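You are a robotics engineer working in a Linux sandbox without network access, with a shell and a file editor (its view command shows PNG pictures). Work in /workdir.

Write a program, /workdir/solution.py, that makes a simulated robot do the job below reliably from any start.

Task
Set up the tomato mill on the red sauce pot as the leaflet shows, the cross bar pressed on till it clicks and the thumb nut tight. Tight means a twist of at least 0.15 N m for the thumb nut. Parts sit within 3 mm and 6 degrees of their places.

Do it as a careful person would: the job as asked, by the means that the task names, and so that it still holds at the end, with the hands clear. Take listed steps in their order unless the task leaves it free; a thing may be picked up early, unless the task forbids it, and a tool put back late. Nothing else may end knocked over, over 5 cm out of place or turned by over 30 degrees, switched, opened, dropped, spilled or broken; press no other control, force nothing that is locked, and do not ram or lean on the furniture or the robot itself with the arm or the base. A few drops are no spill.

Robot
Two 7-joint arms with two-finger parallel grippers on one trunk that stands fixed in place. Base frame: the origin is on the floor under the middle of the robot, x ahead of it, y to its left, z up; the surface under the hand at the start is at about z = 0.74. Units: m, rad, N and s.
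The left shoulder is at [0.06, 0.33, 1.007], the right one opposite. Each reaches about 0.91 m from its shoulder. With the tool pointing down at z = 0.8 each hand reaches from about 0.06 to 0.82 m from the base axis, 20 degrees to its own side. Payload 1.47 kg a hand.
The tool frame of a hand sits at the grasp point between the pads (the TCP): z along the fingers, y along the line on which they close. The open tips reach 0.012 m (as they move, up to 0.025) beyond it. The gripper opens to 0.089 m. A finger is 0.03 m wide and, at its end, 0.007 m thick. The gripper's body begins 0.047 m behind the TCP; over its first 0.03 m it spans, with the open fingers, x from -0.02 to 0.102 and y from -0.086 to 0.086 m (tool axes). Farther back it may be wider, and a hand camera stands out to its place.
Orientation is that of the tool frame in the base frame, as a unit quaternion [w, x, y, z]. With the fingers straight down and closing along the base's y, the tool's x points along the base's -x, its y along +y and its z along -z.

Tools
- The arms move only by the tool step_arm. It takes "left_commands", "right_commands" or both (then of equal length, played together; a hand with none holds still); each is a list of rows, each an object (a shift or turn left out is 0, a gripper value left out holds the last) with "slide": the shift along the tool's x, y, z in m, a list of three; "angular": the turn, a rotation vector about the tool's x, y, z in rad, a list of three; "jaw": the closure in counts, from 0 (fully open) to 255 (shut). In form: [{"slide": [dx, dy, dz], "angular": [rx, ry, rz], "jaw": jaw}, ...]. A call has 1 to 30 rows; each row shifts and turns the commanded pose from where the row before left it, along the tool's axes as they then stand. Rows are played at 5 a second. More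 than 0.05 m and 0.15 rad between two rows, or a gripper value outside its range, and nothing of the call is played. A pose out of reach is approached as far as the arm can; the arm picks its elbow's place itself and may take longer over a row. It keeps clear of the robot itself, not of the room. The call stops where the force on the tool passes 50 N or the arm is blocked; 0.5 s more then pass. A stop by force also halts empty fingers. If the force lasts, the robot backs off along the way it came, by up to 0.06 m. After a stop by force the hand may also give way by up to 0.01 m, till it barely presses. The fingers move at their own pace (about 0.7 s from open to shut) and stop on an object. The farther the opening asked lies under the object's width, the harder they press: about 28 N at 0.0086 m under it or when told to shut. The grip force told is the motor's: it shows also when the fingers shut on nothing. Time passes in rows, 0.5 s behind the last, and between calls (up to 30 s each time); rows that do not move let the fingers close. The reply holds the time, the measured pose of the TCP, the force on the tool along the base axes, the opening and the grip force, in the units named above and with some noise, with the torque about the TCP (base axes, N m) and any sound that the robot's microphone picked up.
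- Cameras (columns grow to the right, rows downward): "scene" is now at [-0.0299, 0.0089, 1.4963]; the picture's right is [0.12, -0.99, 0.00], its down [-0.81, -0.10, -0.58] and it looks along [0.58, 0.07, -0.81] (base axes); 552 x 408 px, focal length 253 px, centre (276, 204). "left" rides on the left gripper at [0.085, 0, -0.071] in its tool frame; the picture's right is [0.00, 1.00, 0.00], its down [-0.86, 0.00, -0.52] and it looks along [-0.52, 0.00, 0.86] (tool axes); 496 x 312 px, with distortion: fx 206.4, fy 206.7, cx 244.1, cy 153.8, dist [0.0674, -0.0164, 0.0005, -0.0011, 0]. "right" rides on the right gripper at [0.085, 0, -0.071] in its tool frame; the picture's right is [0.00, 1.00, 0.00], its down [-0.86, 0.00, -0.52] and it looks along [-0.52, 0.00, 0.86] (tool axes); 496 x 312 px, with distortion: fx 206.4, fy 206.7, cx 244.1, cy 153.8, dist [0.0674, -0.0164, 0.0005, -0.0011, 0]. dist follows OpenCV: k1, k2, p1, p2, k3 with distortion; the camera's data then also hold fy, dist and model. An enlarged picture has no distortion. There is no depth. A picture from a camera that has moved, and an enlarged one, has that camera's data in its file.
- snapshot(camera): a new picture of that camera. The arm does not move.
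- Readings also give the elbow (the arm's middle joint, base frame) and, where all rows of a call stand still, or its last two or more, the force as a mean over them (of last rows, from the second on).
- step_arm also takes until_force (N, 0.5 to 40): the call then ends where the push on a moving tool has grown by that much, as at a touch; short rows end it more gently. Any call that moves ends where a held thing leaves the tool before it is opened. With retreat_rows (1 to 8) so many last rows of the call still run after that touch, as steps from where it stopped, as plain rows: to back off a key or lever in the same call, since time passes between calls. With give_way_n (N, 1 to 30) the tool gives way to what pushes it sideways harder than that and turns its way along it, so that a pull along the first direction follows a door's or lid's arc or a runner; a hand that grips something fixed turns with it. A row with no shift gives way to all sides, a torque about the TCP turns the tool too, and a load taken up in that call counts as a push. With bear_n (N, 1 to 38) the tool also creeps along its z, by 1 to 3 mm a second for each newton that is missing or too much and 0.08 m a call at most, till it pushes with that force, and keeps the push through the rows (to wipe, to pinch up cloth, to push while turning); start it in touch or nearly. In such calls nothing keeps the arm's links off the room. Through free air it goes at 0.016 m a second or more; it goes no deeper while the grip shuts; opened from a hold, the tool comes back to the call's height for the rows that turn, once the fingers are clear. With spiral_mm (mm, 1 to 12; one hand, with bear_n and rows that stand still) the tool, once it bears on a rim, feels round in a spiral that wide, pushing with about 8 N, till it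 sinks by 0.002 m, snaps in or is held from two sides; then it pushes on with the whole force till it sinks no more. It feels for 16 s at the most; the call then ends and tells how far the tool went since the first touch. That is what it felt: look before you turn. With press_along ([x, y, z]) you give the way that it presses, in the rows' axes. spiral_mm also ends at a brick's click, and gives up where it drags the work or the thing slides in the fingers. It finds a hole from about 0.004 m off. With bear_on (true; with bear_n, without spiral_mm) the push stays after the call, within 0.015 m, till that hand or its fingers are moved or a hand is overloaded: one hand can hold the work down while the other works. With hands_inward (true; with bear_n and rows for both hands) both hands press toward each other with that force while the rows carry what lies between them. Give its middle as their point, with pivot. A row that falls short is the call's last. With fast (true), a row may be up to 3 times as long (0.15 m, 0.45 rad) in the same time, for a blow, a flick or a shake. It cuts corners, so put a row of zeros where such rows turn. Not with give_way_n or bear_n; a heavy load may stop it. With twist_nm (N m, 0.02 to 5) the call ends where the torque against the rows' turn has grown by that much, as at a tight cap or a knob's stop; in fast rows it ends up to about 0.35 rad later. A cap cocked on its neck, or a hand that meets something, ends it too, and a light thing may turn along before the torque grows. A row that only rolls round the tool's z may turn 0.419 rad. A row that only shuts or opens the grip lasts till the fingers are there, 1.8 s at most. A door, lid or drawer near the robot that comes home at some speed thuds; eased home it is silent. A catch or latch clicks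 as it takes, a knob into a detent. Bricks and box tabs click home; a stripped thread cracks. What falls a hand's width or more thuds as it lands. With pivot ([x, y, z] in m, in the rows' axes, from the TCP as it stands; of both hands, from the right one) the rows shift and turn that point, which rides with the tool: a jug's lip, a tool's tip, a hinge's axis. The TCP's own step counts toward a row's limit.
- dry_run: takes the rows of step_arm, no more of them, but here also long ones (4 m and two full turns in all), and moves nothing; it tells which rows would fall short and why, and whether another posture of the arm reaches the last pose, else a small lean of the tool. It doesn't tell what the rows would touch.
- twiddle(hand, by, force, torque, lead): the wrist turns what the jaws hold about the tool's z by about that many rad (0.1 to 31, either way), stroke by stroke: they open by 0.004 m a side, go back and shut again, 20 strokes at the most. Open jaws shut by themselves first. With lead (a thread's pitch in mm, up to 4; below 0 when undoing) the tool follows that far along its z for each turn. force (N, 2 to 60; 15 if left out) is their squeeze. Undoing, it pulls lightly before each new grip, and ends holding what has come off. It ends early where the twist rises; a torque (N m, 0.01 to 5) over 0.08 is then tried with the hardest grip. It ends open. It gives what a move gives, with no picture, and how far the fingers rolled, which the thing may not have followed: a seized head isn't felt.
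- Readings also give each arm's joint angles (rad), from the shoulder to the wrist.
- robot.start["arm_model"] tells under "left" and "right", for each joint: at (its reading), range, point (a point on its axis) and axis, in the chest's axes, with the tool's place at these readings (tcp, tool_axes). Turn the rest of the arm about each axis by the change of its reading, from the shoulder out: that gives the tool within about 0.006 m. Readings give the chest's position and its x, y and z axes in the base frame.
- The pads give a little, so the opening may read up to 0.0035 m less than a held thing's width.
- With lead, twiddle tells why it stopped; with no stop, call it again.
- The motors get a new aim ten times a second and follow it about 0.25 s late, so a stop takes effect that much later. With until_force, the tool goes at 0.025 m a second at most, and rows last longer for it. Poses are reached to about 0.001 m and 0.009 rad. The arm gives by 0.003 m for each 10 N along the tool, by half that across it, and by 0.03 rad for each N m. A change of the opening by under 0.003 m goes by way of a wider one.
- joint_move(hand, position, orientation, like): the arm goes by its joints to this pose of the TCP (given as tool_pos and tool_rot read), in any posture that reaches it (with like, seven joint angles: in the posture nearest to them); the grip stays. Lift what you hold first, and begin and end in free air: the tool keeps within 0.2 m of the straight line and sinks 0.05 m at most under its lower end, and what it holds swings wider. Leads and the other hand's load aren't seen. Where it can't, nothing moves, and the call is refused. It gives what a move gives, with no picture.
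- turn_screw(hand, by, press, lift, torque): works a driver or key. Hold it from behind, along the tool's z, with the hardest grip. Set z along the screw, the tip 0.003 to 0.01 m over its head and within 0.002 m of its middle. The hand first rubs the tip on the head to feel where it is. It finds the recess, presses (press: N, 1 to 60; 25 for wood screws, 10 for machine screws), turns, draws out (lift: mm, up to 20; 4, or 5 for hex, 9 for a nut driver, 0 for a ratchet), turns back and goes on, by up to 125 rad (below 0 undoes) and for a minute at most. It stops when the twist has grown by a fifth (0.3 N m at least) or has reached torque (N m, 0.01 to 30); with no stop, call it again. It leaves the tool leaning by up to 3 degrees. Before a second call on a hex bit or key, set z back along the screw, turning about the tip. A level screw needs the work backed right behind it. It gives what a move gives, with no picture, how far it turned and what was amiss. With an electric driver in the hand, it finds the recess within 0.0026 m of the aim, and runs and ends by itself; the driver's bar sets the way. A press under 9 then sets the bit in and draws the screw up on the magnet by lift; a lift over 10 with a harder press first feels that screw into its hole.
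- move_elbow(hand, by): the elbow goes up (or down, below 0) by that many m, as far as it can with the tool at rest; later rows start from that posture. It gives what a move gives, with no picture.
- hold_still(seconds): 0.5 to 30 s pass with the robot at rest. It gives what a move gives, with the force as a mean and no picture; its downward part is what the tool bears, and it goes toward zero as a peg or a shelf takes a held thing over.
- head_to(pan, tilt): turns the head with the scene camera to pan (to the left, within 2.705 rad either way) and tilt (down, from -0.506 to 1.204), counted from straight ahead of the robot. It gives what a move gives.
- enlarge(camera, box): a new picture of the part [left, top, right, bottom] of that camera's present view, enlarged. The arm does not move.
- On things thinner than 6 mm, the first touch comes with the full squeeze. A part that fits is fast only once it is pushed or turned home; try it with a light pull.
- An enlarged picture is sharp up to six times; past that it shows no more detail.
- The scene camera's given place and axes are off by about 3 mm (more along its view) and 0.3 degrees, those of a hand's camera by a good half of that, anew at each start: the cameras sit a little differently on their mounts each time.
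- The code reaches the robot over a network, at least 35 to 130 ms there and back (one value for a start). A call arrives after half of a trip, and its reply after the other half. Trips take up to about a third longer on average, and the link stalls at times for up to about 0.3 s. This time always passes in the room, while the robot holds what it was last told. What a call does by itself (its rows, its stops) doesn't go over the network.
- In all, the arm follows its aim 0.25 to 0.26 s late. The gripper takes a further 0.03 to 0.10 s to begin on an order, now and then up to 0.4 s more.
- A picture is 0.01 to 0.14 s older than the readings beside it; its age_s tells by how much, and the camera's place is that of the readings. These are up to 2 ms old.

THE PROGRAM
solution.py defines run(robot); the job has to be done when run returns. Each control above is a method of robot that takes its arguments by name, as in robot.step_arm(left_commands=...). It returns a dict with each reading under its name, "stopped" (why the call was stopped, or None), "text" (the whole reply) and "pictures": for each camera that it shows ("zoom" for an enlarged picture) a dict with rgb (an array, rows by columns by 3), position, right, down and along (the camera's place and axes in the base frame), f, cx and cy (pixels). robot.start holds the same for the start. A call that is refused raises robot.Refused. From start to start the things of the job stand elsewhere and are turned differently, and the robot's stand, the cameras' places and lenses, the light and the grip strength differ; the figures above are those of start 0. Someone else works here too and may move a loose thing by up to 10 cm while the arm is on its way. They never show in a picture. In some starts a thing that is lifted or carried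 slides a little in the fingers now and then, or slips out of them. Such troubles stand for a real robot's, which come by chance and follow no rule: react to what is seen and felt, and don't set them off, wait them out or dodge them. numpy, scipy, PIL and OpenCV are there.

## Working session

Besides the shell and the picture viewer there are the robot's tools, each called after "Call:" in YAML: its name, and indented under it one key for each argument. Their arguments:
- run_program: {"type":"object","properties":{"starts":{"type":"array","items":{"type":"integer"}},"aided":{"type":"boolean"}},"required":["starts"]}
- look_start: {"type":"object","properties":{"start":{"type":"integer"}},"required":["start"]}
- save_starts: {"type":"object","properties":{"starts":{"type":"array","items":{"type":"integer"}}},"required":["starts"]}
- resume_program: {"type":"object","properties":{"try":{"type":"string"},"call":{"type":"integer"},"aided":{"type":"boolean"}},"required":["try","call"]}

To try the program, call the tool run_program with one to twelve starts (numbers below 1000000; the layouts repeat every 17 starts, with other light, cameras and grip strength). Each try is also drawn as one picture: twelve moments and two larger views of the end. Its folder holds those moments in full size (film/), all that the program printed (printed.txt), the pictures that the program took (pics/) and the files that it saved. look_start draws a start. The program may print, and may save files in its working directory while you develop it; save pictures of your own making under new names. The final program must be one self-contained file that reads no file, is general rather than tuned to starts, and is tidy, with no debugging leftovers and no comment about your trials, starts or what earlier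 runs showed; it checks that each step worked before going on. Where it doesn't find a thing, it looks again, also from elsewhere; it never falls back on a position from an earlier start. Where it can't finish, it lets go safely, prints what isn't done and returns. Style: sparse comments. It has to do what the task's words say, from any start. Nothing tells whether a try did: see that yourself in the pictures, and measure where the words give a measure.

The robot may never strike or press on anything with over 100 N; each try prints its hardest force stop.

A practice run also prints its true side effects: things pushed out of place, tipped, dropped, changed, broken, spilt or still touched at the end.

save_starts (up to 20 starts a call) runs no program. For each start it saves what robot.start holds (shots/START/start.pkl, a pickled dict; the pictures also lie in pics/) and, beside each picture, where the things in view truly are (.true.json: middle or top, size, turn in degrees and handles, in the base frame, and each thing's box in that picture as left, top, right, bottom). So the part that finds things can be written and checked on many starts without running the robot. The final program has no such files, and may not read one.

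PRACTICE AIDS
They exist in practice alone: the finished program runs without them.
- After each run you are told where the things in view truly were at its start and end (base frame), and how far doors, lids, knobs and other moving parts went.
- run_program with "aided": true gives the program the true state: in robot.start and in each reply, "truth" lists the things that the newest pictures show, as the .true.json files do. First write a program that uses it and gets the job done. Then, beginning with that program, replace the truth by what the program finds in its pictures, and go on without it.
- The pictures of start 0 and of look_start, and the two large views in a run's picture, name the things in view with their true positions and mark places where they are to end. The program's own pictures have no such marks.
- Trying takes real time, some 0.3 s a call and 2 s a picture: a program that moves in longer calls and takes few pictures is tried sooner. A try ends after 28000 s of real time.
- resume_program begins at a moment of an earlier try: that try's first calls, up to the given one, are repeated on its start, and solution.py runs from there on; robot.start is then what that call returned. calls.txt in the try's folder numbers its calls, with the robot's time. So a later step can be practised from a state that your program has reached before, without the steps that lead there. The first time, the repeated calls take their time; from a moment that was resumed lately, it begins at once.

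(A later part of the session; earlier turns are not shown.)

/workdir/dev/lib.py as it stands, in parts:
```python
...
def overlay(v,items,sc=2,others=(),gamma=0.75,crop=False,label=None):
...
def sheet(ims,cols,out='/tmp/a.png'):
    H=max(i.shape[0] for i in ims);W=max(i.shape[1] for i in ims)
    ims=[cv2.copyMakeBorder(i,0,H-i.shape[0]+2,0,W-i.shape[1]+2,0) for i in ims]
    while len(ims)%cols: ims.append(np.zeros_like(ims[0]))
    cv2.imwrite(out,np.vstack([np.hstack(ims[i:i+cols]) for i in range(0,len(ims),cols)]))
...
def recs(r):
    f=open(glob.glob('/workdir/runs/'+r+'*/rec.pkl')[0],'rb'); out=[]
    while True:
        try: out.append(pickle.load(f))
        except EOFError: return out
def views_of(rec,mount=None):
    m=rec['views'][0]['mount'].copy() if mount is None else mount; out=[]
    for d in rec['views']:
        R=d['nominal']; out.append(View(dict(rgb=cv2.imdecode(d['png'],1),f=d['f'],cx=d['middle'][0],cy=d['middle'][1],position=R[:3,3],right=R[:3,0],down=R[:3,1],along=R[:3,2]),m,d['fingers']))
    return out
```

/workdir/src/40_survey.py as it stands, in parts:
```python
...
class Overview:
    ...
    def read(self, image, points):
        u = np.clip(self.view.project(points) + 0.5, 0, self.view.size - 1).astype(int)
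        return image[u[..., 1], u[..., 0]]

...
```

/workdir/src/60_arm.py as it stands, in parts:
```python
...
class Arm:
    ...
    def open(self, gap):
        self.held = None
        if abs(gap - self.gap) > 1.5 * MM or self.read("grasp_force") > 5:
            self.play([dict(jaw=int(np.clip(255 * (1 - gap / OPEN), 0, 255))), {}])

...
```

```bash
cd /workdir; ls runs | tail -14; ls runs/040_start242 | head; grep -v -E 'NONE|END cpu' runs/040_start242/printed.txt | cut -c1-170 | tail -50; cat dev/tail.py | head -120
```

```text
039_start236
039_start237
040_start240
040_start241
040_start242
040_start243
040_start244
040_start245
040_start246
040_start247
040_start248
040_start249
040_start250
040_start251
calls.txt
film
film.png
log.txt
pics
printed.txt
rec.pkl
solution.py
state.pkl
('Not done: fit the bar, fit the crank, 


# ================= dev logging
import pickle, time, traceback, builtins, os
_LOG = open('log.txt', 'w'); _TR = {}; _REC = []; _J = []
def _w(*a):
    _LOG.write(('%.0f ' % _J[0].readings['t'] if _J else '') + ' '.join(str(x) for x in a) + '\n'); _LOG.flush()
def print(*a):
    _w('>>>', *a)
    import sys
    if sys.exc_info()[0] not in (None, Setback): _w('Error', traceback.format_exc()[-900:])
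    if str(a[0]).startswith(('Not done', 'The mill')): builtins.print(str(a)[:40])
def _show(T): return '(%.1f,%.1f,%.1f) y%.1f l%.1f' % (*(T[:3, 3] * 1000), bearing(T[:, 0]) / DEG, lean(T) / DEG)
def _err(name, T):
    t = _TR.get(name)
    if not t: return ''
    y = t['yaw'] * DEG; c = np.array(t['centre'], float); m = place(T, SHAPES[name].centre)
    if name == 'bowl': y += TURN / 4; c -= 0.052 * heading(y); m = place(T, 0.04 * Z)
    if name == 'crank': c -= 0.041 * heading(y); m = place(T, 0.02 * Z)
    dy = wrap(bearing(T[:, 0]) - y, np.pi if name in ('pot', 'bar') else TURN) / DEG if name in ('pot', 'bowl', 'paddle', 'bar', 'crank') else 0
    return 'ERR(%.1f,%.1f,%.1f) dy%.1f tilt%d' % (*(m - c)[:2] * 1000, (place(T, SHAPES[name].hull)[:, 2].min() - t['foot_top_z'][0]) * 1000, dy, t['tilt'])
class _Proxy:
    def __init__(s, r): s._r = r; s.start = r.start; s.Refused = r.Refused; s.n = 0
    def __getattr__(s, k):
        f = getattr(s._r, k)
        def g(**kw):
            s.n += 1
            try: o = f(**kw)
            except s.Refused as e: s.n -= 1; _w('REFUSED', k, str(e)[:200]); raise
            for t in o.get('truth', []) if o.get('pictures') else []: _TR[t['name'].split()[-1]] = t
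            extra = [l[:150] for l in o['text'].split('\n') if not l.startswith(('t:', 'left', 'right', 'chest', 'head', 'taken', 'stops so', 'zoom', 'scene', 'truth'))]
            if k not in ('enlarge', 'snapshot'):
                h = kw.get('hand') or ('left' if 'left_commands' in kw else 'right')
                _LOG.write('    #%d %s %s t%.1f p%s F%s M%s gap %.1f q3 %.2f %s\n' % (s.n, k, h[0], o['t'], np.round(np.array(o[h + '_tool_pos']) * 1000, 1).tolist(), o[h + '_wrist_force'], o[h + '_wrist_torque'], o[h + '_finger_gap'] * 1000, o[h + '_joint angles'][2], extra or ''))
                if _J and _J[0].wall is not None and k in ('step_arm', 'joint_move'):
                    a = getattr(_J[0], h); c = a.chain.links(np.array([o[h + '_joint angles']]))[0][:, 1].min() - LINK - _J[0].wall
                    if c < 0.008: _w('NEARWALL %.1f' % (c * 1000))
                    if k == 'joint_move' and abs(np.array(o[h + '_joint angles']) - kw['like']).max() > 0.15: _w('POSTURE', np.round(kw['like'], 2), o[h + '_joint angles'])
            return o
        return g
def _vd(v): return dict(png=cv2.imencode('.png', v.rgb)[1], f=v.f, middle=v.middle, nominal=v.nominal, mount=v.mount.copy(), fingers=v.fingers)
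def _rec(kind, **k):
    _REC.append(dict(kind=kind, t=_J[0].readings['t'], truth=dict(_TR), **k)); pickle.dump(_REC[-1], open('rec.pkl', 'ab'))
def _wrap(cls, name, after=None, before=None):
    f = getattr(cls, name)
    def g(self, *a, **k):
        t = time.process_time(); ctx = before(self, *a, **k) if before else None
        try: r = f(self, *a, **k)
        except Setback as e:
            if after: after(self, e, ctx, time.process_time() - t, *a, **k)
            raise
        if after: after(self, r, ctx, time.process_time() - t, *a, **k)
        return r
    setattr(cls, name, g)
_AG = []; _agreement = agreement
def agreement(views, shape, T, others=()):
    r = _agreement(views, shape, T, others); _AG.append((r, T, views)); del _AG[:-8]; return r
def _after_match(s, r, ctx, dt, arm, name, views, starts, shifts, step):
    sh, T, _ = _AG[-1]
    _w('MATCH#%d' % len(_REC), name, 'FAIL' if isinstance(r, Setback) else 'ok', np.round(sh, 2), _show(T), _err(name, T), 'cpu%.0f' % dt, np.round(arm.mount * 1000, 1) if len(views) > 2 else '')
    _rec('match', name=name, views=[_vd(v) for v in views], guess=ctx.get(name), T=T, things=ctx, fitted=list(s.fitted), nstarts=len(starts))
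_wrap(Scene, 'match', _after_match, lambda s, *a: dict(s.things))
def _after_hand(s, r, ctx, dt, arm):
    name, G = ctx; T = arm.pose @ arm.grasp; d = arm.grasp @ inv(G); pv = (TIP - 0.008) * Z
    _w('HAND#%d' % len(_REC), name, 'FAIL' if isinstance(r, Setback) else 'ok', [round(float(a[0][0]), 2) for a in _AG[-4:]], 'd', np.round((place(d, pv) - pv) * 1000, 1), np.round(rotvec(d) / DEG, 1), _show(T), _err(name, T), 'cpu%.0f' % dt)
    _rec('hand', name=name, views=[_vd(v) for v in _AG[-1][2]], guess=arm.pose @ G, T=T, tool=arm.pose, things=dict(s.things))
_wrap(Scene, 'look_in_hand', _after_hand, lambda s, arm: (arm.held, arm.grasp.copy()))
def _after_last(label):
    def f(s, r, ctx, dt, arm, name, *a):
        sh, T, views = _AG[-1]; nm = name if label == 'GRASP' else 'pot' if name == 'bowl' else 'bowl'
        _w(label + '#%d' % len(_REC), nm, r if isinstance(r, Setback) else 'ok' if r is None or np.allclose(r, np.eye(4)) else 'MOVED', np.round(sh, 2), _show(T), _err(nm, T), 'gap %.1f' % (arm.gap * 1000))
        _rec(label, name=nm, views=[_vd(views[-1])], T=T, tool=arm.pose, things=dict(s.things))
    return f
_wrap(Job, 'grasp', _after_last('GRASP')); _wrap(Job, 'check_base', _after_last('BASE'))
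_wrap(Job, 'holds', lambda s, r, c, dt, arm, name, T, m=False: (not r or dt > 5) and _w('HOLDS', name, m, len(r), 'cpu%.0f' % dt))
def _after_plan(s, r, ctx, dt, arm, name, holds, goals, rise):
    makeshift = rise == 0.06
    if not holds: return
    if r: P = r[0] @ inv(r[1]); _w('PLAN', name, 'makeshift' * makeshift, 'tilt %.0f pitch %.0f yaw %.0f gap %.0f q' % (np.arccos(-P[2, 2]) / DEG, np.arccos(np.clip(-r[1][2, 2], -1, 1)) / DEG, bearing(P[:, 0]) / DEG, r[3] * 1000), np.round(r[4], 2), 'cpu%.0f' % dt)
    else: _w('PLAN', name, 'makeshift' * makeshift, 'NONE cpu%.0f' % dt)
_wrap(Job, 'plan', _after_plan)
def _after_route(s, r, ctx, dt, goal, q, ob):
    if r[0] > 6 or dt > 6:
        _w('ROUTE#%d cpu%.0f cost %.0f stops %d held %s from %s to %s' % (len(_REC), dt, r[0], len(r[1]), s.held, _show(s.aim), _show(goal)))
        _rec('route', name=s.side, q0=s.read('joint angles'), aim=s.aim, goal=goal, q=q, wall=ob.wall, cloud=ob.cloud.astype('f4'), held=s.held, grasp=s.grasp, gap=s.gap)
_wrap(Arm, 'route', _after_route)
_wrap(Scene, 'survey', lambda s, r, c, dt: _w('SURVEY', np.round(s.table, 3), 'cpu%.0f' % dt, *['\n      %s %s %s' % (n, _show(T), _err(n, T)) for n, T in s.things.items()]))
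_wrap(Scene, 'sightings', lambda s, r, c, dt, o, n: (_w('SIGHT#%d' % len(_REC), n, [_show(T) + _err(n, T) for T in r], 'cpu%.0f' % dt), _rec('sight', name=n, views=[_vd(o.view)], things=dict(s.things), table=s.table, backdrop=s.backdrop, T=r[0] if r else np.eye(4))))
for _n in ('install', 'put_on', 'insert', 'click', 'set_aside', 'rake', 'turn_over', 'from_above', 'bring_pot', 'drag', 'tighten', 'centre', 'back_off'):
    _wrap(Scene if _n == 'from_above' else Job, _n, None, lambda s, *a, _n=_n: _w('--', _n, *[x for x in a if isinstance(x, str)], 'call', s.robot.n))
_wrap(Job, 'persist', None, lambda s, step, *a: pickle.dump(dict(n=s.robot.n, step=(step.__name__, *a), mounts=(s.left.mount, s.right.mount), **{k: getattr(s, k) for k in ('things', 'fitted', 'table', 'wall', 'fixtures', 'backdrop')}), open('state.pkl', 'ab')))
_init = Scene.__init__
_RESUME = None
def _init2(s, robot):
    if _RESUME:
        import base64, zlib
        st, start = pickle.loads(zlib.decompress(base64.b64decode(_RESUME))); now = robot.start; robot.start = start; robot.n = st['n']
    _init(s, robot); _J.append(s)
    if _RESUME:
        s.readings.update(now); s.left.aim, s.right.aim = s.left.pose, s.right.pose
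        s.left.mount[:], s.right.mount[:] = st['mounts']
        for k in ('things', 'fitted', 'table', 'wall', 'fixtures', 'backdrop'): setattr(s, k, st[k])
        _p = s.persist; go = []
        def persist(step, *a):
            go.append(1)
            return _p(step, *a) if len(go) > st['idx'] else True
        s.persist = persist
Scene.__init__ = _init2
_DROPS = {}
_TODO = []
def _drop(s, arm, name, where):
    if '%s-%s' % (name, where) not in _TODO: return
    _TODO.remove('%s-%s' % (name, where)); g = np.random.default_rng(); R = rot(g.uniform(0, 0.45 if where == 'table' else 0.2) * heading(g.uniform(0, TURN)))
    if where == 'table': d = 0.05 * unit((s.things['pot'] - arm.aim)[:3, 3] * [1, 1, 0]) * 0 + g.uniform(0.06, 0.14) * Z
    else: d = g.uniform(0.03 * (name != 'bowl'), 0.065) * heading(bearing((arm.chain.shoulder - arm.aim[:3, 3])) + g.uniform(-1, 1)) + 0.02 * Z
    _w('DROP', name, where, np.round(d * 1000)); arm.shift(d); arm.slide(frame(arm.aim[:3, 3], R @ arm.aim[:3, :3])); arm.open(arm.width + 0.015); arm.shut()
    raise Setback('the %s was let fall' % name)
_wrap(Job, 'put_on', None, lambda s, arm, name: _drop(s, arm, name, 'table'))
_wrap(Job, 'check_base', None, lambda s, arm, name: _drop(s, arm, name, 'mill'))
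_fh = Scene.from_head
```

```bash
cd /workdir; cat dev/lib.py; cat dev/resume.py; cat dev/fake.py; cat src/60_arm.py
```

```text
import glob,pickle,sys,json,time,os
for _f in sorted(glob.glob('/workdir/src/[1-8]*.py')): exec(compile(open(_f).read(),_f,'exec'))
np.set_printoptions(precision=4,suppress=True,linewidth=160)
def from_truth(t):
    n=t['name'].split()[-1]; y=t['yaw']*DEG; c=np.array(t['centre'],float); c[2]=t['foot_top_z'][0]
    if n=='bowl': y+=TURN/4; c-=0.052*heading(y)
    if n=='crank': c-=0.041*heading(y)
    return frame(c,rot(y*Z))
def tdict(tr): return {t['name'].split()[-1]:t for t in (tr.values() if isinstance(tr,dict) else tr)}
def overlay(v,items,sc=2,others=(),gamma=0.75,crop=False,label=None):
    im=cv2.resize(v.rgb[...,::-1],None,fx=sc,fy=sc,interpolation=cv2.INTER_CUBIC); im=(255*(im/255.)**gamma).astype(np.uint8); us=[]
    for sh,T in items:
        p,a=v.edges(sh,T,others)
        if not len(p): continue
        u=(v.project(place(T,p))+.5)*sc-.5; us.append(u)
        for x in np.round(u).astype(int): cv2.circle(im,tuple(x),0 if sc<1.9 else 1,(0,255,0),-1)
    if crop and us:
        u=np.vstack(us); lo=np.maximum(u.min(0)-25,0).astype(int); hi=(u.max(0)+25).astype(int); im=im[lo[1]:hi[1],lo[0]:hi[0]].copy()
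    if label: cv2.putText(im,label,(3,13),0,0.45,(0,255,255),1)
    return im
def sheet(ims,cols,out='/tmp/a.png'):
    H=max(i.shape[0] for i in ims);W=max(i.shape[1] for i in ims)
    ims=[cv2.copyMakeBorder(i,0,H-i.shape[0]+2,0,W-i.shape[1]+2,0) for i in ims]
    while len(ims)%cols: ims.append(np.zeros_like(ims[0]))
    cv2.imwrite(out,np.vstack([np.hstack(ims[i:i+cols]) for i in range(0,len(ims),cols)]))
def survey_data(k): return pickle.load(open(glob.glob('/workdir/runs/00[89]_start%d/survey.pkl'%(k+17))[0],'rb'))
def tcp(o,h='right'):
    q=o[h+'_tool_rot']; return frame(o[h+'_tool_pos'],Rotation.from_quat([*q[1:],q[0]]).as_matrix())
def show(T): return '%s yaw %.1f lean %.1f'%(np.round(T[:3,3]*1000,1),bearing(T[:,0])/DEG,lean(T)/DEG)
def tune(make,theta,steps,groups,rounds=4):
    """groups: [views,T,doubt,calibrate]"""
    def val(th):
        S=make(**th); return sum(agreement(g[0],S,g[1]).sum() for g in groups)/sum(len(g[0]) for g in groups)
    for r in range(rounds):
        S=make(**theta)
        for g in groups: g[1]=fit(g[0],S,g[1],g[2],calibrate=g[3],reaches=(2,1,.7))
        for k in steps:
            d=np.array([-3,-2,-1,0,1,2,3])*steps[k]*(1 if r<2 else .5); v=[val({**theta,k:theta[k]+x}) for x in d]
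            v=np.convolve(np.pad(v,1,'edge'),[.2,.6,.2],'valid'); theta[k]=round(float(theta[k]+d[np.argmax(v)]),2)
        print(round(val(theta),4),theta,flush=True)
    return make(**theta)
def logged(r): return pickle.load(open('/workdir/runs/'+r+'/log.pkl','rb'))
def recs(r):
    f=open(glob.glob('/workdir/runs/'+r+'*/rec.pkl')[0],'rb'); out=[]
    while True:
        try: out.append(pickle.load(f))
        except EOFError: return out
def views_of(rec,mount=None):
    m=rec['views'][0]['mount'].copy() if mount is None else mount; out=[]
    for d in rec['views']:
        R=d['nominal']; out.append(View(dict(rgb=cv2.imdecode(d['png'],1),f=d['f'],cx=d['middle'][0],cy=d['middle'][1],position=R[:3,3],right=R[:3,0],down=R[:3,1],along=R[:3,2]),m,d['fingers']))
    return out
# usage: resume.py RUN step [part]  -> builds solution.py that starts at that step; prints the call to resume from
import sys,pickle,glob,re,base64,zlib,os,numpy as np
d=glob.glob('/workdir/runs/'+sys.argv[1]+'*')[0]; f=open(d+'/state.pkl','rb')
idx='survey bowl disc paddle spring bar crank nut tighten centre'.split().index(sys.argv[2])
for _ in range(idx+1): st=pickle.load(f)
st['idx']=idx
start=pickle.load(open('/workdir/shots/%d/start.pkl'%(int(re.search(r'start(\d+)',d).group(1))%17),'rb'))
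for p in start['pictures'].values(): p['rgb']=np.zeros_like(p['rgb'])
os.system('/workdir/dev/mk.sh'); s=open('/workdir/solution.py').read()
open('/workdir/solution.py','w').write(s.replace('_RESUME = None','_RESUME = %r'%base64.b64encode(zlib.compress(pickle.dumps((st,start))))))
print(d,'call',st['n'])
exec(open('/workdir/dev/lib.py').read())
class FR:
    class Refused(Exception): pass
def fake(arm):
    def swing(goal,q):
        arm.aim=goal; arm.readings[arm.side+'_joint angles']=q; setp(goal); arm.n+=1
    def setp(goal):
        arm.readings[arm.side+'_tool_pos']=goal[:3,3]; arm.readings[arm.side+'_tool_rot']=np.roll(Rotation.from_matrix(goal[:3,:3]).as_quat(),1)
    def slide(goal,*a,**k):
        arm.aim=goal; setp(goal); arm.readings[arm.side+'_joint angles']=arm.chain.solve(goal[None],arm.read('joint angles')[2])[0][0]; return True
    arm.steer=lambda *a: None; arm.n=0; arm.swing=swing; arm.slide=slide; arm.play=lambda *a,**k: True
def setup(k):
    s=survey_data(k); v=View(stitch([s['full']]+s['tiles'],camera_axes(s['full']),grid((0.15,0.9),(-0.68,0.55),(TABLE,TABLE+0.12)))); o=Overview(v); TR=tdict(s['truth']); c=o.leaflet(); tb=o.table()
    things,cn=pickle.load(open('/tmp/things%d.pkl'%k,'rb'))
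    for n in TR:
        if n in things and TR[n]['tilt']<1: things[n]=from_truth(TR[n])
        elif n=='spring': things[n]=shifted(resting(n,rot((TR[n]['yaw']*DEG)*Z)@rot(X*TURN/4)),np.array(TR[n]['centre'])*[1,1,0])
    r=FR(); r.start=pickle.load(open('/workdir/shots/%d/start.pkl'%k,'rb')); j=Job(r); fake(j.left); fake(j.right)
    j.park(j.left); j.park(j.right)
    j.table=tb; j.wall=tb[1]-0.013; j.things=things
    j.fixtures=np.vstack([resample(resample(np.array([c[:2],c[:1:-1]]),0.01).swapaxes(0,1),0.01).reshape(-1,3),cn.reshape(-1,3)])
    j.locate=lambda *a: []
    def grasp(arm,name,views,T,G,w,gap,q): arm.swing(T@inv(G),q); arm.held,arm.grasp,arm.width=name,G,w
    j.grasp=grasp; j.put_down=lambda arm,d:(arm.shift(-d*Z),j.release(arm,.07))
    return j
# ---------------------------------------------------------------- moving an arm

class Arm:
    """One arm with its gripper and camera. aim is the pose last commanded; held is the name of the part it holds."""

    def __init__(self, robot, readings, side):
        self.robot, self.readings, self.side = robot, readings, side
        self.chain, self.mount = Chain(robot.start, side), np.zeros(6)
        self.camera = robot.start["pictures"][side]
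        self.aim = self.pose
        self.eye = inv(self.aim) @ View(self.camera).pose
        self.held, self.grasp, self.taken, self.width, self.snapped = None, None, None, 0, False

    def read(self, key):
        return np.array(self.readings[self.side + "_" + key])

    @property
    def pose(self):
        return frame(self.read("tool_pos"), Rotation.from_quat(np.roll(self.read("tool_rot"), -1)).as_matrix())

    @property
    def gap(self):
        return max(float(self.read("finger_gap")), 0.0)

    def call(self, control, **arguments):
        reply = getattr(self.robot, control)(**arguments)
        self.readings.update(reply)
        self.snapped |= "snap" in reply["text"] or "click" in reply["text"]
        if reply["stopped"]:
            self.aim = self.pose
        if self.held and (self.gap < 0.4 * self.width or "left the tool" in str(reply["stopped"])):
            name, self.held = self.held, None
            raise Setback(f"the {name} slipped out of the hand")
        return reply

    def play(self, rows, **guards):
        """Plays rows; tells whether the last of them was reached."""
        for first in range(0, len(rows), 30):
            if self.call("step_arm", **{self.side + "_commands": rows[first:first + 30]}, **guards)["stopped"]:
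                return False
        return True

    def slide(self, goal, step=0.02, still=1, **guards):
        """Moves the tool straight to goal; tells whether it got there."""
        way, turn = goal[:3, 3] - self.aim[:3, 3], rotvec(inv(self.aim) @ goal)
        count = int(max(norm(way) / step, norm(turn) / 0.12)) + 1
        rows = [dict(slide=(way @ self.aim[:3, :3] @ rot(turn * i / count) / count).tolist(), angular=(turn / count).tolist())
                for i in range(count)]
        self.aim = goal
        return self.play(rows + [{}] * still, **guards)

    def shift(self, way, **options):
        return self.slide(shifted(self.aim, way), **options)

    def steer(self, spot):
        """Brings the tool over spot, by its readings."""
        for _ in range(3):
            self.shift(0.8 * (spot - self.pose[:3, 3]) * [1, 1, 0], still=2)
            if norm((spot - self.pose[:3, 3])[:2]) < 0.35 * MM:
                break

    def swing(self, goal, q, splits=3):
        """Moves to goal by the joints, into the posture q. A wide or refused move is made in two halves."""
        now = self.read("joint angles")
        if not splits or abs(q - now).max() < (1.6 if self.held else 3):
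            try:
                quaternion = np.roll(Rotation.from_matrix(goal[:3, :3]).as_quat(), 1)
                self.aim, before = goal, self.aim
                self.call("joint_move", hand=self.side, position=goal[:3, 3].tolist(), orientation=quaternion.tolist(),
                          like=q.tolist())
                if norm((self.pose - goal)[:3, 3]) < 0.008 and norm(rotvec(inv(self.pose) @ goal)) < 0.06:
                    return
                self.aim, splits = self.pose, 0
            except self.robot.Refused:
                self.aim = before
        if not splits:
            raise Setback(f"the {self.side} arm did not get where it was sent")
        middle = (now + q) / 2
        self.swing(self.chain.forward(middle[None])[0][0], middle, splits - 1)
        self.swing(goal, q, splits - 1)

    def open(self, gap):
        self.held = None
        if abs(gap - self.gap) > 1.5 * MM or self.read("grasp_force") > 5:
            self.play([dict(jaw=int(np.clip(255 * (1 - gap / OPEN), 0, 255))), {}])

    def shut(self):
        self.play([dict(jaw=255), {}])

    def photo(self, points, margin):
        """An enlarged view of the points and that much round them."""
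        camera, local = self.camera, place(inv(self.pose @ self.eye), points)
        size = np.array(camera["rgb"].shape[1::-1])
        u = (local[:, :2] / np.maximum(local[:, 2:], 0.02)).clip(-1.3, 1.3)
        u = u * (1 + 0.05 * (u * u).sum(1, keepdims=True)) * camera["f"] + [camera["cx"], camera["cy"]]
        border = margin * camera["f"] / max(np.median(local[:, 2]), 0.05)
        low, high = (u.min(0) - border).clip(0, size), (u.max(0) + border).clip(0, size)
        box = size * np.clip(((high - low) / size).max(), 0.17, 1)
        low = ((low + high - box) / 2).clip(0, size - box)
        picture = self.robot.enlarge(camera=self.side, box=[int(n) for n in (*low, *(low + box))])["pictures"]["zoom"]
        return View(picture, self.mount, place(self.pose, finger_faces(self.gap)))

    def load(self):
        """Points of the held part in the tool frame."""
        hull = SHAPES[self.held].hull
        return place(self.grasp, hull[::len(hull) // 400 + 1])

    def outline(self):
        """Points on the arm and its hand, for the other arm to keep off."""
        balls = self.chain.links(self.read("joint angles")[None])[0]
        directions = unit(grid((-1, 0, 1), (-1, 0, 1), (-1, 0, 1)))
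        corners = place(self.pose, hand_corners(self.gap)).reshape(-1, 3)
        return np.vstack([(balls[:, None] + LINK * directions).reshape(-1, 3), corners])

    def choose(self, options, obstacles, count=1, care=0.0):
        """Ranks options of (cost, tool poses, finger gap) by reach and clearance.

        Gives the best of them as (cost, index, joint angles at the first pose).
        """
        if not options:
            return []
        poses = np.array([option[1] for option in options])
        costs, postures = np.full(len(poses), np.inf), np.zeros((len(poses), 7))
        for swivel in SWIVELS if self.side == "right" else SWIVELS[:1]:
            q, good = self.chain.solve(poses.reshape(-1, 4, 4), swivel)
            cost = np.full(len(q), np.inf)
            cost[good] = obstacles.of_links(self.chain.links(q[good])) + 0.5 * ramp(q[good, 3], 0.7, 0.45)
            q = q.reshape(len(poses), -1, 7)
            cost = cost.reshape(len(poses), -1).max(1) + 0.2 * swivel + 100 * (np.ptp(q[..., 6], axis=1) > 2)
            cost += 0.05 * norm(q[:, 0] - self.read("joint angles"))
            postures[cost < costs], costs = q[cost < costs, 0], np.minimum(cost, costs)
        costs += [option[0] for option in options]
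        ranked = []
        for i in np.argsort(costs):
            if costs[i] > (ranked[count - 1][0] if len(ranked) >= count else 50):
                break
            cost = costs[i] + max(obstacles.of_hand(pose, options[i][2], care) for pose in poses[i])
            if cost < 50:
                ranked = sorted(ranked + [(cost, i, postures[i])], key=lambda entry: entry[0])
        return ranked[:count]

    def hazard(self, postures, ends, obstacles):
        """The cost of passing through each posture; the farther it is from both ends of the way, the more room it needs."""
        tools = self.chain.forward(postures)[0]
        gaps = np.array([obstacles.to_hand(T, self.gap).min() for T in tools])
        if self.held:
            gaps = np.minimum(gaps, obstacles.gaps(np.array([place(T, self.load()) for T in tools]), 0.055).min(1) - 2 * MM)
        room = np.minimum(0.12 * norm(postures[:, None] - ends).min(1), 0.032)
        return 3 * (room / np.maximum(gaps, MM) - 0.6).clip(0) ** 2 + obstacles.of_links(self.chain.links(postures))

    def detours(self, T, swivel, wall):
        """Poses beside and over T by which to leave or approach it, each with its posture."""
        beside = T[:3, 3] + np.vstack([0 * Z, -0.06 * T[:3, 2], 0.06 * heading(around(6)) + 0.01 * Z])
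        spots = [beside[1:]]
        for height in (0.95, 1.01, 1.08):
            raised = np.maximum(beside, [0, wall + 0.08 + 1.5 * (height - 0.95), height])
            out = (raised - 0.25 * T[:3, 2] - self.chain.shoulder) * [1, 1, 0]
            spots.append(raised - unit(out) * (norm(out) - 0.67 + 0.6 * (height - 0.95)).clip(0)[:, None])
        poses = np.array([frame(p, T[:3, :3]) for p in np.unique(np.vstack(spots).round(2), axis=0)])
        q, good = self.chain.solve(poses, swivel)
        return list(zip(poses[good], q[good]))

    def route(self, goal, q, obstacles):
        """The cost and the stops of the best way to goal. A leg is checked only once it is part of the most promising way."""
        now = self.read("joint angles")
        stops = [(self.aim, now), (goal, q)]
        stops += self.detours(self.aim, now[2], obstacles.wall) + self.detours(goal, q[2], obstacles.wall)
        postures = np.array([stop[1] for stop in stops])
        hazards = np.r_[0, 0, self.hazard(postures[2:], postures[:2], obstacles)]
        lengths = norm(postures[:, None] - postures)
        costs, checked = 0.4 + 0.1 * lengths + np.maximum(hazards[:, None], hazards), np.eye(len(stops), dtype=bool)
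        while True:
            hopes = np.where(checked, costs, (1.2 * costs + 0.2) * (checked.sum() < 400))
            totals, onward = dijkstra(hopes, indices=1, return_predecessors=True)
            path = [0]
            while path[-1] != 1:
                path.append(onward[path[-1]])
            legs = [leg for leg in zip(path, path[1:]) if not checked[leg]]
            if not legs:
                return totals[0], [stops[i] for i in path[1:]]
            for i, j in legs:
                way = np.linspace(postures[i], postures[j], int(lengths[i, j] / 0.05) + 3)[1:-1]
                hazard = self.hazard(way, postures[:2], obstacles).max()
                costs[i, j] = costs[j, i] = max(costs[i, j], 0.4 + 0.1 * lengths[i, j] + hazard)
                checked[i, j] = checked[j, i] = True

    def travel(self, goal, q, obstacles):
        for stop in self.route(goal, q, obstacles)[1]:
            self.swing(*stop)
```

```bash
cd /workdir; grep -v -E '^    #|NONE' runs/040_start242/log.txt | cut -c1-170 | tail -60; sed -n 120,160p dev/tail.py
```

```text
777 MATCH#66 bar ok [0.62 0.5 ] (520.3,-379.2,743.9) y0.8 l0.8 ERR(0.2,0.8,3.2) dy-0.2 tilt30 cpu1 
777 PLAN bar  tilt 1 pitch 0 yaw 1 gap 38 q [-0.1   0.16  0.    2.25 -0.02  0.73 -0.1 ] cpu0
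787 GRASP#67 bar ok [0.52 0.3  0.6 ] (519.1,-379.0,739.9) y0.7 l0.0 ERR(-0.9,1.0,-0.1) dy-0.3 tilt30 gap 24.2
789 HAND#68 bar ok [0.47, 0.56, 0.49, 0.53] d [-0.  -0.6 -0.2] [ 0.1  0.8 -0.2] (516.9,-377.9,770.1) y1.0 l0.8 ERR(-1.1,0.1,-0.6) dy-0.0 tilt32 cpu0
789 -- put_on bar call 574
794 BASE#69 bowl ok [0.85] (579.0,32.7,803.9) y179.8 l0.3 ERR(0.9,0.6,-0.3) dy-0.2 tilt0 gap 24.2
794 HAND#70 bar ok [0.64, 0.65, 0.65, 0.66] d [-0.  -0.1 -0.4] [0.  0.5 0.2] (576.8,33.5,955.4) y89.7 l0.4 ERR(-0.2,-0.6,0.6) dy-0.3 tilt32 cpu0
797 HAND#71 bar ok [0.7, 0.69, 0.67, 0.68] d [-0.  -0.  -0.2] [ 0.  -0.7  0.1] (577.4,32.5,936.3) y89.6 l0.7 ERR(-0.6,-1.4,2.0) dy-0.4 tilt32 cpu0
799 -- insert call 582
851 BASE#72 bowl ok [0.85] (578.6,32.6,803.7) y179.7 l0.2 ERR(0.5,0.4,-0.4) dy-0.3 tilt0 gap 24.2
851 HAND#73 bar ok [0.67, 0.65, 0.65, 0.65] d [-0. -0.  0.] [ 0.  -0.3  0. ] (576.1,32.1,956.1) y89.6 l0.4 ERR(-0.9,-0.9,2.3) dy-0.4 tilt32 cpu0
855 HAND#74 bar ok [0.67, 0.67, 0.68, 0.67] d [-0.   0.1 -0.3] [-0.  0.  0.] (577.2,32.3,936.2) y90.1 l0.2 ERR(-0.8,-0.7,1.9) dy0.1 tilt32 cpu0
857 -- insert call 650
976 >>> setback: the bar does not go into its place
976 -- back_off call 790
977 -- set_aside call 791
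989 -- back_off call 796
989 -- install bar call 796
991 POSTURE [ 0.68  0.07  0.    1.82 -0.03  0.9  -1.4 ] [0.522, 0.07, 0.159, 1.827, -0.042, 0.895, -1.395]
994 MATCH#75 bowl ok [0.71 0.61] (578.9,32.6,803.7) y179.7 l0.2 ERR(0.8,0.6,-0.4) dy-0.3 tilt0 cpu3 
1002 MATCH#76 spring ok [0.71 0.64] (576.3,33.6,850.1) y96.9 l1.8 ERR(-0.4,0.4,-4.3) dy0.0 tilt0 cpu0 
1002 MATCH#77 paddle ok [0.75 0.75] (576.8,32.7,810.1) y90.6 l0.1 ERR(-0.3,0.9,-0.9) dy0.6 tilt0 cpu1 
1010 MATCH#78 bar FAIL [0.46 0.24] (521.0,-380.6,740.0) y2.5 l0.0 ERR(-0.0,-1.6,-0.0) dy1.5 tilt32 cpu1 
1010 >>> the bar is not where it was expected: looking further
1014 SIGHT#79 bar ['(521.6,-372.0,752.2) y2.2 l92.0ERR(0.8,3.0,-4.3) dy1.2 tilt32', '(481.3,-372.8,752.1) y0.9 l91.9ERR(-39.6,2.2,-0.6) dy-0.1 tilt32', '(524.1,-379.6,740
1025 MATCH#80 bar FAIL [0.37 0.37] (521.4,-379.5,745.9) y-0.5 l11.9 ERR(0.6,-1.3,-0.7) dy-1.5 tilt32 cpu4 
1025 >>> the bar is not where it was expected: looking further
1035 MATCH#81 bar ok [0.55 0.35] (521.0,-380.5,745.1) y0.3 l7.2 ERR(0.1,-2.0,2.6) dy-0.7 tilt32 cpu3 
1044 MATCH#82 bar FAIL [0.39 0.36] (520.3,-377.2,739.9) y0.5 l0.0 ERR(-0.7,1.8,-0.1) dy-0.5 tilt32 cpu1 
1044 >>> the bar is not where it was expected: looking further
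1051 MATCH#83 bar ok [0.59 0.47] (520.7,-377.8,743.6) y0.6 l1.5 ERR(-0.3,1.1,3.1) dy-0.4 tilt32 cpu1 
1051 PLAN bar  tilt 1 pitch 0 yaw 1 gap 38 q [-0.12  0.16  0.    2.24  0.04  0.74 -0.16] cpu0
1062 GRASP#84 bar ok [0.55 0.19 0.62] (520.0,-377.9,740.0) y0.7 l0.0 ERR(-1.0,1.1,-0.0) dy-0.3 tilt32 gap 24.6
1064 HAND#85 bar ok [0.51, 0.53, 0.68, 0.43] d [ 0.  -0.5 -2.9] [ 0.1 -0.8 -0.2] (518.1,-379.1,771.7) y0.8 l1.2 ERR(-1.9,0.9,1.2) dy-0.2 tilt33 cpu0
1064 -- put_on bar call 845
1068 BASE#86 bowl ok [0.84] (578.5,32.7,803.8) y179.8 l0.2 ERR(0.4,0.7,-0.2) dy-0.2 tilt0 gap 24.1
1068 HAND#87 bar ok [0.61, 0.61, 0.61, 0.6] d [-0.  -0.3  0.2] [ 0.  -0.4 -0. ] (577.2,32.5,955.0) y89.6 l0.6 ERR(-0.8,-1.5,2.9) dy-0.4 tilt36 cpu0
1072 HAND#88 bar ok [0.62, 0.65, 0.64, 0.63] d [-0.   0.1  0.5] [-0.  -0.1  0.2] (577.0,33.0,936.3) y89.7 l0.1 ERR(-1.0,-1.0,5.3) dy-0.3 tilt36 cpu0
1074 -- insert call 853
1124 BASE#89 bowl ok [0.84] (578.8,32.7,803.6) y179.8 l0.1 ERR(0.7,0.7,-0.4) dy-0.2 tilt0 gap 24.1
1124 HAND#90 bar ok [0.66, 0.66, 0.65, 0.64] d [-0.   0.   0.3] [-0.  -0.1 -0. ] (575.0,34.1,954.8) y89.9 l0.1 ERR(-1.0,-0.9,4.7) dy-0.1 tilt36 cpu0
1128 HAND#91 bar ok [0.64, 0.63, 0.64, 0.64] d [-0.  -0.   0.3] [-0.   0.4  0.1] (576.3,32.8,934.7) y89.8 l0.3 ERR(-0.7,-1.2,4.1) dy-0.2 tilt36 cpu1
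1130 -- insert call 919
1249 >>> setback: the bar does not go into its place
1249 -- back_off call 1063
1250 -- set_aside call 1064
1261 -- back_off call 1069
1264 >>> Not done: fit the bar, fit the crank, fit the nut, tighten the nut, centre the mill
1264 END cpu 265 rss 302 
      pot {'centre': [0.579, 0.031, 0.79], 'yaw': 1.0, 'tilt': 0, 'foot_top_z': [0.74, 0.84]} 
      bowl {'centre': [0.526, 0.032, 0.852], 'yaw': 90.0, 'tilt': 0, 'foot_top_z': [0.804, 0.901]} 
      disc {'centre': [0.577, 0.032, 0.819], 'yaw': -25.0, 'tilt': 0, 'foot_top_z': [0.808, 0.83]} 
      paddle {'centre': [0.577, 0.032, 0.871], 'yaw': 87.0, 'tilt': 0, 'foot_top_z': [0.811, 0.931]} 
      spring {'centre': [0.577, 0.032, 0.871], 'yaw': 44.0, 'tilt': 0, 'foot_top_z': [0.854, 0.887]} 
      crank {'centre': [0.464, -0.319, 0.765], 'yaw': 56.0, 'tilt': 0, 'foot_top_z': [0.74, 0.79]} 
      bar {'centre': [0.577, 0.034, 0.943], 'yaw': 90.0, 'tilt': 36, 'foot_top_z': [0.93, 0.956]} 
      nut {'centre': [0.36, -0.021, 0.75], 'yaw': -124.0, 'tilt': 0, 'foot_top_z': [0.74, 0.759]} 
      tin {'centre': [0.94, 0.36, 0.799], 'yaw': -5.0, 'tilt': 0, 'foot_top_z': [0.74, 0.858]} 
      leaflet {'centre': [0.886, -0.072, 0.873], 'yaw': -92.0, 'tilt': 0, 'foot_top_z': [0.74, 1.005]} 
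      board {'centre': [0.635, -0.235, 0.754], 'yaw': -90.0, 'tilt': 0, 'foot_top_z': [0.74, 0.768]}
_fh = Scene.from_head
Scene.from_head = lambda s: (s.park(s.left), s.park(s.right), s.from_above())[2] if 'above' in _TODO else _fh(s)
def _flip(s, arm, name):
    if name == 'bar' and 'flip' in _TODO: _TODO.remove('flip'); arm.shift(0.15 * Z); s.turn_over(); raise Setback('flipped')
_wrap(Job, 'put_on', None, _flip)
_persist = Job.persist
Job.persist = lambda s, step, *a: False if s.fitted and 'stop-' + s.fitted[-1] in _TODO else _persist(s, step, *a)
_rummage = rummage
def rummage(views, shape, others, spots, step, floor):
    t = time.process_time(); V = [_vd(v) for v in views]; r = _rummage(views, shape, others, spots, step, floor); n = [k for k in SHAPES if SHAPES[k] is shape][0]
    _w('RUMMAGE#%d' % len(_REC), n, len(spots), np.round(_agreement(views, shape, r[0], others), 2), _show(r[0]), _err(n, r[0]), 'cpu%.0f' % (time.process_time() - t))
    _rec('rummage', name=n, views=V, T=r[0], things=dict(_J[0].things), spots=spots, step=step); return r
_run = run
def run(robot):
    try: _run(_Proxy(robot))
    except Exception: _w(traceback.format_exc()); builtins.print(traceback.format_exc()[-700:])
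    import resource; _w('END cpu %.0f rss %d' % (time.process_time(), resource.getrusage(0).ru_maxrss // 1000), *['\n      %s %s' % (n, {k: t[k] for k in ('centre', 'yaw', 'tilt', 'foot_top_z')}) for n, t in _TR.items()])
```

```bash
cd /workdir; grep -v -E '^    #|NONE' runs/040_start242/log.txt | grep -n -E 'bar|>>>' | cut -c1-190 | head -50; grep -n "def bar" -A22 src/20_shapes.py
```

```text
8:      bar (525.0,-423.1,740.0) y165.9 l0.0 ERR(-2.0,0.9,-0.0) dy-0.1 tilt0 
66:307 -- install bar call 211
67:315 MATCH#34 bar ok [0.92 0.69] (526.9,-424.4,739.9) y165.6 l0.0 ERR(-0.1,-0.4,-0.1) dy-0.4 tilt0 cpu1 
68:315 HOLDS bar False 0 cpu0
69:315 PLAN bar makeshift tilt 15 pitch 15 yaw -14 gap 38 q [-0.2   0.04  0.    2.51 -0.05  0.33  0.1 ] cpu0
71:329 GRASP#35 bar ok [0.92 0.69 0.88] (527.0,-424.3,739.9) y165.6 l0.0 ERR(-0.0,-0.3,-0.2) dy-0.4 tilt0 gap 23.8
73:334 >>> setback: the bar slipped out of the hand
76:335 -- install bar call 224
77:341 MATCH#36 bar ok [0.46 0.74] (444.2,-385.8,752.2) y-179.1 l4.7 ERR(-74.8,-6.5,10.0) dy-0.1 tilt32 cpu1 
78:348 MATCH#37 bar ok [0.81 0.39] (519.4,-382.0,743.4) y-178.9 l10.7 ERR(0.5,-2.2,-1.1) dy0.1 tilt32 cpu1 
79:348 HOLDS bar False 0 cpu0
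80:348 PLAN bar makeshift tilt 19 pitch 15 yaw -2 gap 38 q [ 0.01  0.32  0.    2.   -0.2   1.12  0.13] cpu0
81:353 GRASP#38 bar the bar has been moved [0.77 0.45 0.11] (519.5,-382.5,744.7) y-179.1 l12.7 ERR(0.5,-2.6,1.9) dy-0.1 tilt32 gap 38.1
82:353 >>> setback: the bar has been moved
85:358 -- install bar call 236
86:363 MATCH#39 bar FAIL [0.44 0.22] (538.3,-378.3,747.8) y-179.3 l7.1 ERR(19.5,1.1,0.6) dy-0.3 tilt32 cpu1 
87:363 >>> the bar is not where it was expected: looking further
88:367 SIGHT#40 bar ['(519.8,-372.5,752.1) y2.7 l91.8ERR(0.9,2.5,-5.1) dy1.7 tilt32', '(479.9,-373.4,752.1) y1.3 l91.8ERR(-39.0,1.6,-0.4) dy0.3 tilt32', '(513.3,-379.0,740.0) y0.3 l0.0ERR(-5
89:379 MATCH#41 bar FAIL [0.37 0.37] (521.5,-379.4,746.1) y-0.7 l14.3 ERR(2.7,-1.3,-2.6) dy-1.7 tilt32 cpu4 
90:379 >>> the bar is not where it was expected: looking further
91:389 MATCH#42 bar ok [0.4  0.51] (548.3,-380.2,740.0) y0.8 l0.0 ERR(29.3,-1.2,-0.1) dy-0.2 tilt32 cpu3 
92:398 MATCH#43 bar FAIL [0.5  0.36] (523.1,-381.1,743.2) y0.9 l11.4 ERR(4.2,-2.9,0.8) dy-0.1 tilt32 cpu1 
93:398 >>> the bar is not where it was expected: looking further
94:405 MATCH#44 bar FAIL [0.42 0.29] (573.4,-378.4,747.9) y2.5 l8.5 ERR(54.2,0.0,0.0) dy1.5 tilt32 cpu1 
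95:405 >>> the bar is not where it was expected: looking further
96:417 RUMMAGE#45 bar 3809 [0.61 0.08 0.06] (684.1,-25.9,874.4) y81.5 l143.2 ERR(162.7,353.1,108.1) dy80.5 tilt32 cpu53
97:458 RUMMAGE#46 bar 729 [0.15 0.57 0.12] (695.9,-46.8,874.0) y-90.4 l44.1 ERR(179.6,332.0,119.7) dy88.6 tilt32 cpu36
98:458 MATCH#47 bar FAIL [0.15 0.56 0.13] (695.7,-46.7,874.2) y-90.4 l44.1 ERR(179.5,332.1,120.0) dy88.6 tilt32 cpu1 [-0.3 -0.2  1.4  0.8  1.3  1.6]
99:458 >>> the bar is not where it was expected: looking further
101:495 SIGHT#48 bar ['(518.7,-372.4,752.2) y1.4 l93.4ERR(-0.2,2.6,-1.0) dy0.4 tilt32', '(517.6,-380.0,740.0) y1.2 l0.0ERR(-1.4,-1.0,-0.0) dy0.2 tilt32', '(478.6,-373.2,752.2) y1.4 l93.3ERR(
102:504 MATCH#49 bar ok [0.65 0.53] (518.8,-378.8,740.0) y1.1 l0.0 ERR(-0.2,0.2,-0.0) dy0.1 tilt32 cpu5 
103:504 PLAN bar  tilt 0 pitch 0 yaw 1 gap 38 q [-0.11  0.16  0.    2.25 -0.    0.73 -0.12] cpu0
104:518 GRASP#50 bar ok [0.66 0.53 0.63] (518.8,-378.8,740.0) y1.0 l0.0 ERR(-0.2,0.2,-0.0) dy0.0 tilt32 gap 24.6
105:520 HAND#51 bar ok [0.56, 0.54, 0.53, 0.5] d [-0.  -0.5 -0. ] [ 0.1  1.2 -0.2] (519.4,-378.6,769.6) y1.2 l1.2 ERR(0.3,0.4,-2.7) dy0.2 tilt32 cpu0
106:520 -- put_on bar call 303
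108:525 HAND#53 bar ok [0.64, 0.64, 0.64, 0.65] d [-0.  -0.  -0.3] [ 0.  -0.2  0.3] (578.3,33.7,955.6) y89.6 l0.2 ERR(-0.7,0.7,2.2) dy-0.4 tilt32 cpu1
109:529 HAND#54 bar ok [0.65, 0.63, 0.64, 0.64] d [ 0.  -0.3 -0.2] [ 0.   0.1 -0.1] (579.4,33.7,935.7) y89.7 l0.2 ERR(-0.6,0.7,2.5) dy-0.3 tilt32 cpu0
112:583 HAND#56 bar ok [0.64, 0.63, 0.63, 0.62] d [-0.   0.3 -0. ] [-0.  -0.4  0.1] (581.1,35.4,955.3) y89.6 l0.5 ERR(-0.9,0.4,2.2) dy-0.4 tilt33 cpu0
113:586 HAND#57 bar ok [0.65, 0.65, 0.65, 0.65] d [-0.  -0.  -0.3] [ 0. -0. -0.] (579.8,33.4,935.8) y89.6 l0.1 ERR(-1.2,0.4,1.7) dy-0.4 tilt33 cpu1
115:704 >>> setback: the bar does not go into its place
119:717 -- install bar call 526
123:735 MATCH#61 bar FAIL [0.45 0.29] (519.3,-378.6,739.9) y0.6 l0.0 ERR(-0.7,1.4,-0.1) dy-0.4 tilt30 cpu1 
124:735 >>> the bar is not where it was expected: looking further
125:740 SIGHT#62 bar ['(520.7,-373.2,752.3) y2.5 l93.1ERR(0.9,2.8,-5.2) dy1.5 tilt30', '(524.6,-380.5,740.0) y1.2 l0.0ERR(4.6,-0.5,-0.0) dy0.2 tilt30', '(482.0,-374.0,752.2) y0.9 l93.1ERR(-3
126:751 MATCH#63 bar FAIL [0.51 0.27] (520.1,-381.8,740.0) y2.4 l0.0 ERR(0.1,-1.8,-0.0) dy1.4 tilt30 cpu4 
127:751 >>> the bar is not where it was expected: looking further
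128:762 MATCH#64 bar FAIL [0.47 0.42] (521.2,-380.1,745.0) y-0.1 l17.3 ERR(1.3,-1.3,-1.8) dy-1.1 tilt30 cpu1 
129:762 >>> the bar is not where it was expected: looking further
130:768 MATCH#65 bar ok [0.55 0.39] (520.2,-381.8,744.0) y0.8 l10.9 ERR(0.2,-2.5,1.7) dy-0.2 tilt30 cpu3 
131:777 MATCH#66 bar ok [0.62 0.5 ] (520.3,-379.2,743.9) y0.8 l0.8 ERR(0.2,0.8,3.2) dy-0.2 tilt30 cpu1 
```

```bash
cd /workdir; grep -n -i "bar" src/20_shapes.py; export OMP_NUM_THREADS=1; rm -f /tmp/a.png; cat > /tmp/v.py <<'E'
exec(open('/workdir/dev/lib.py').read())
R=recs('040_start242')
ims=[]
for i in (37,49,51):
    r=R[i]; V=views_of(r)
    for v in V: ims.append(overlay(v,[],1.2))
sheet(ims,2)
E
python3 /tmp/v.py
```

```text
152:def make_bar():
190:              spring=make_spring(), bar=make_bar(), crank=make_crank(), nut=make_nut())
```

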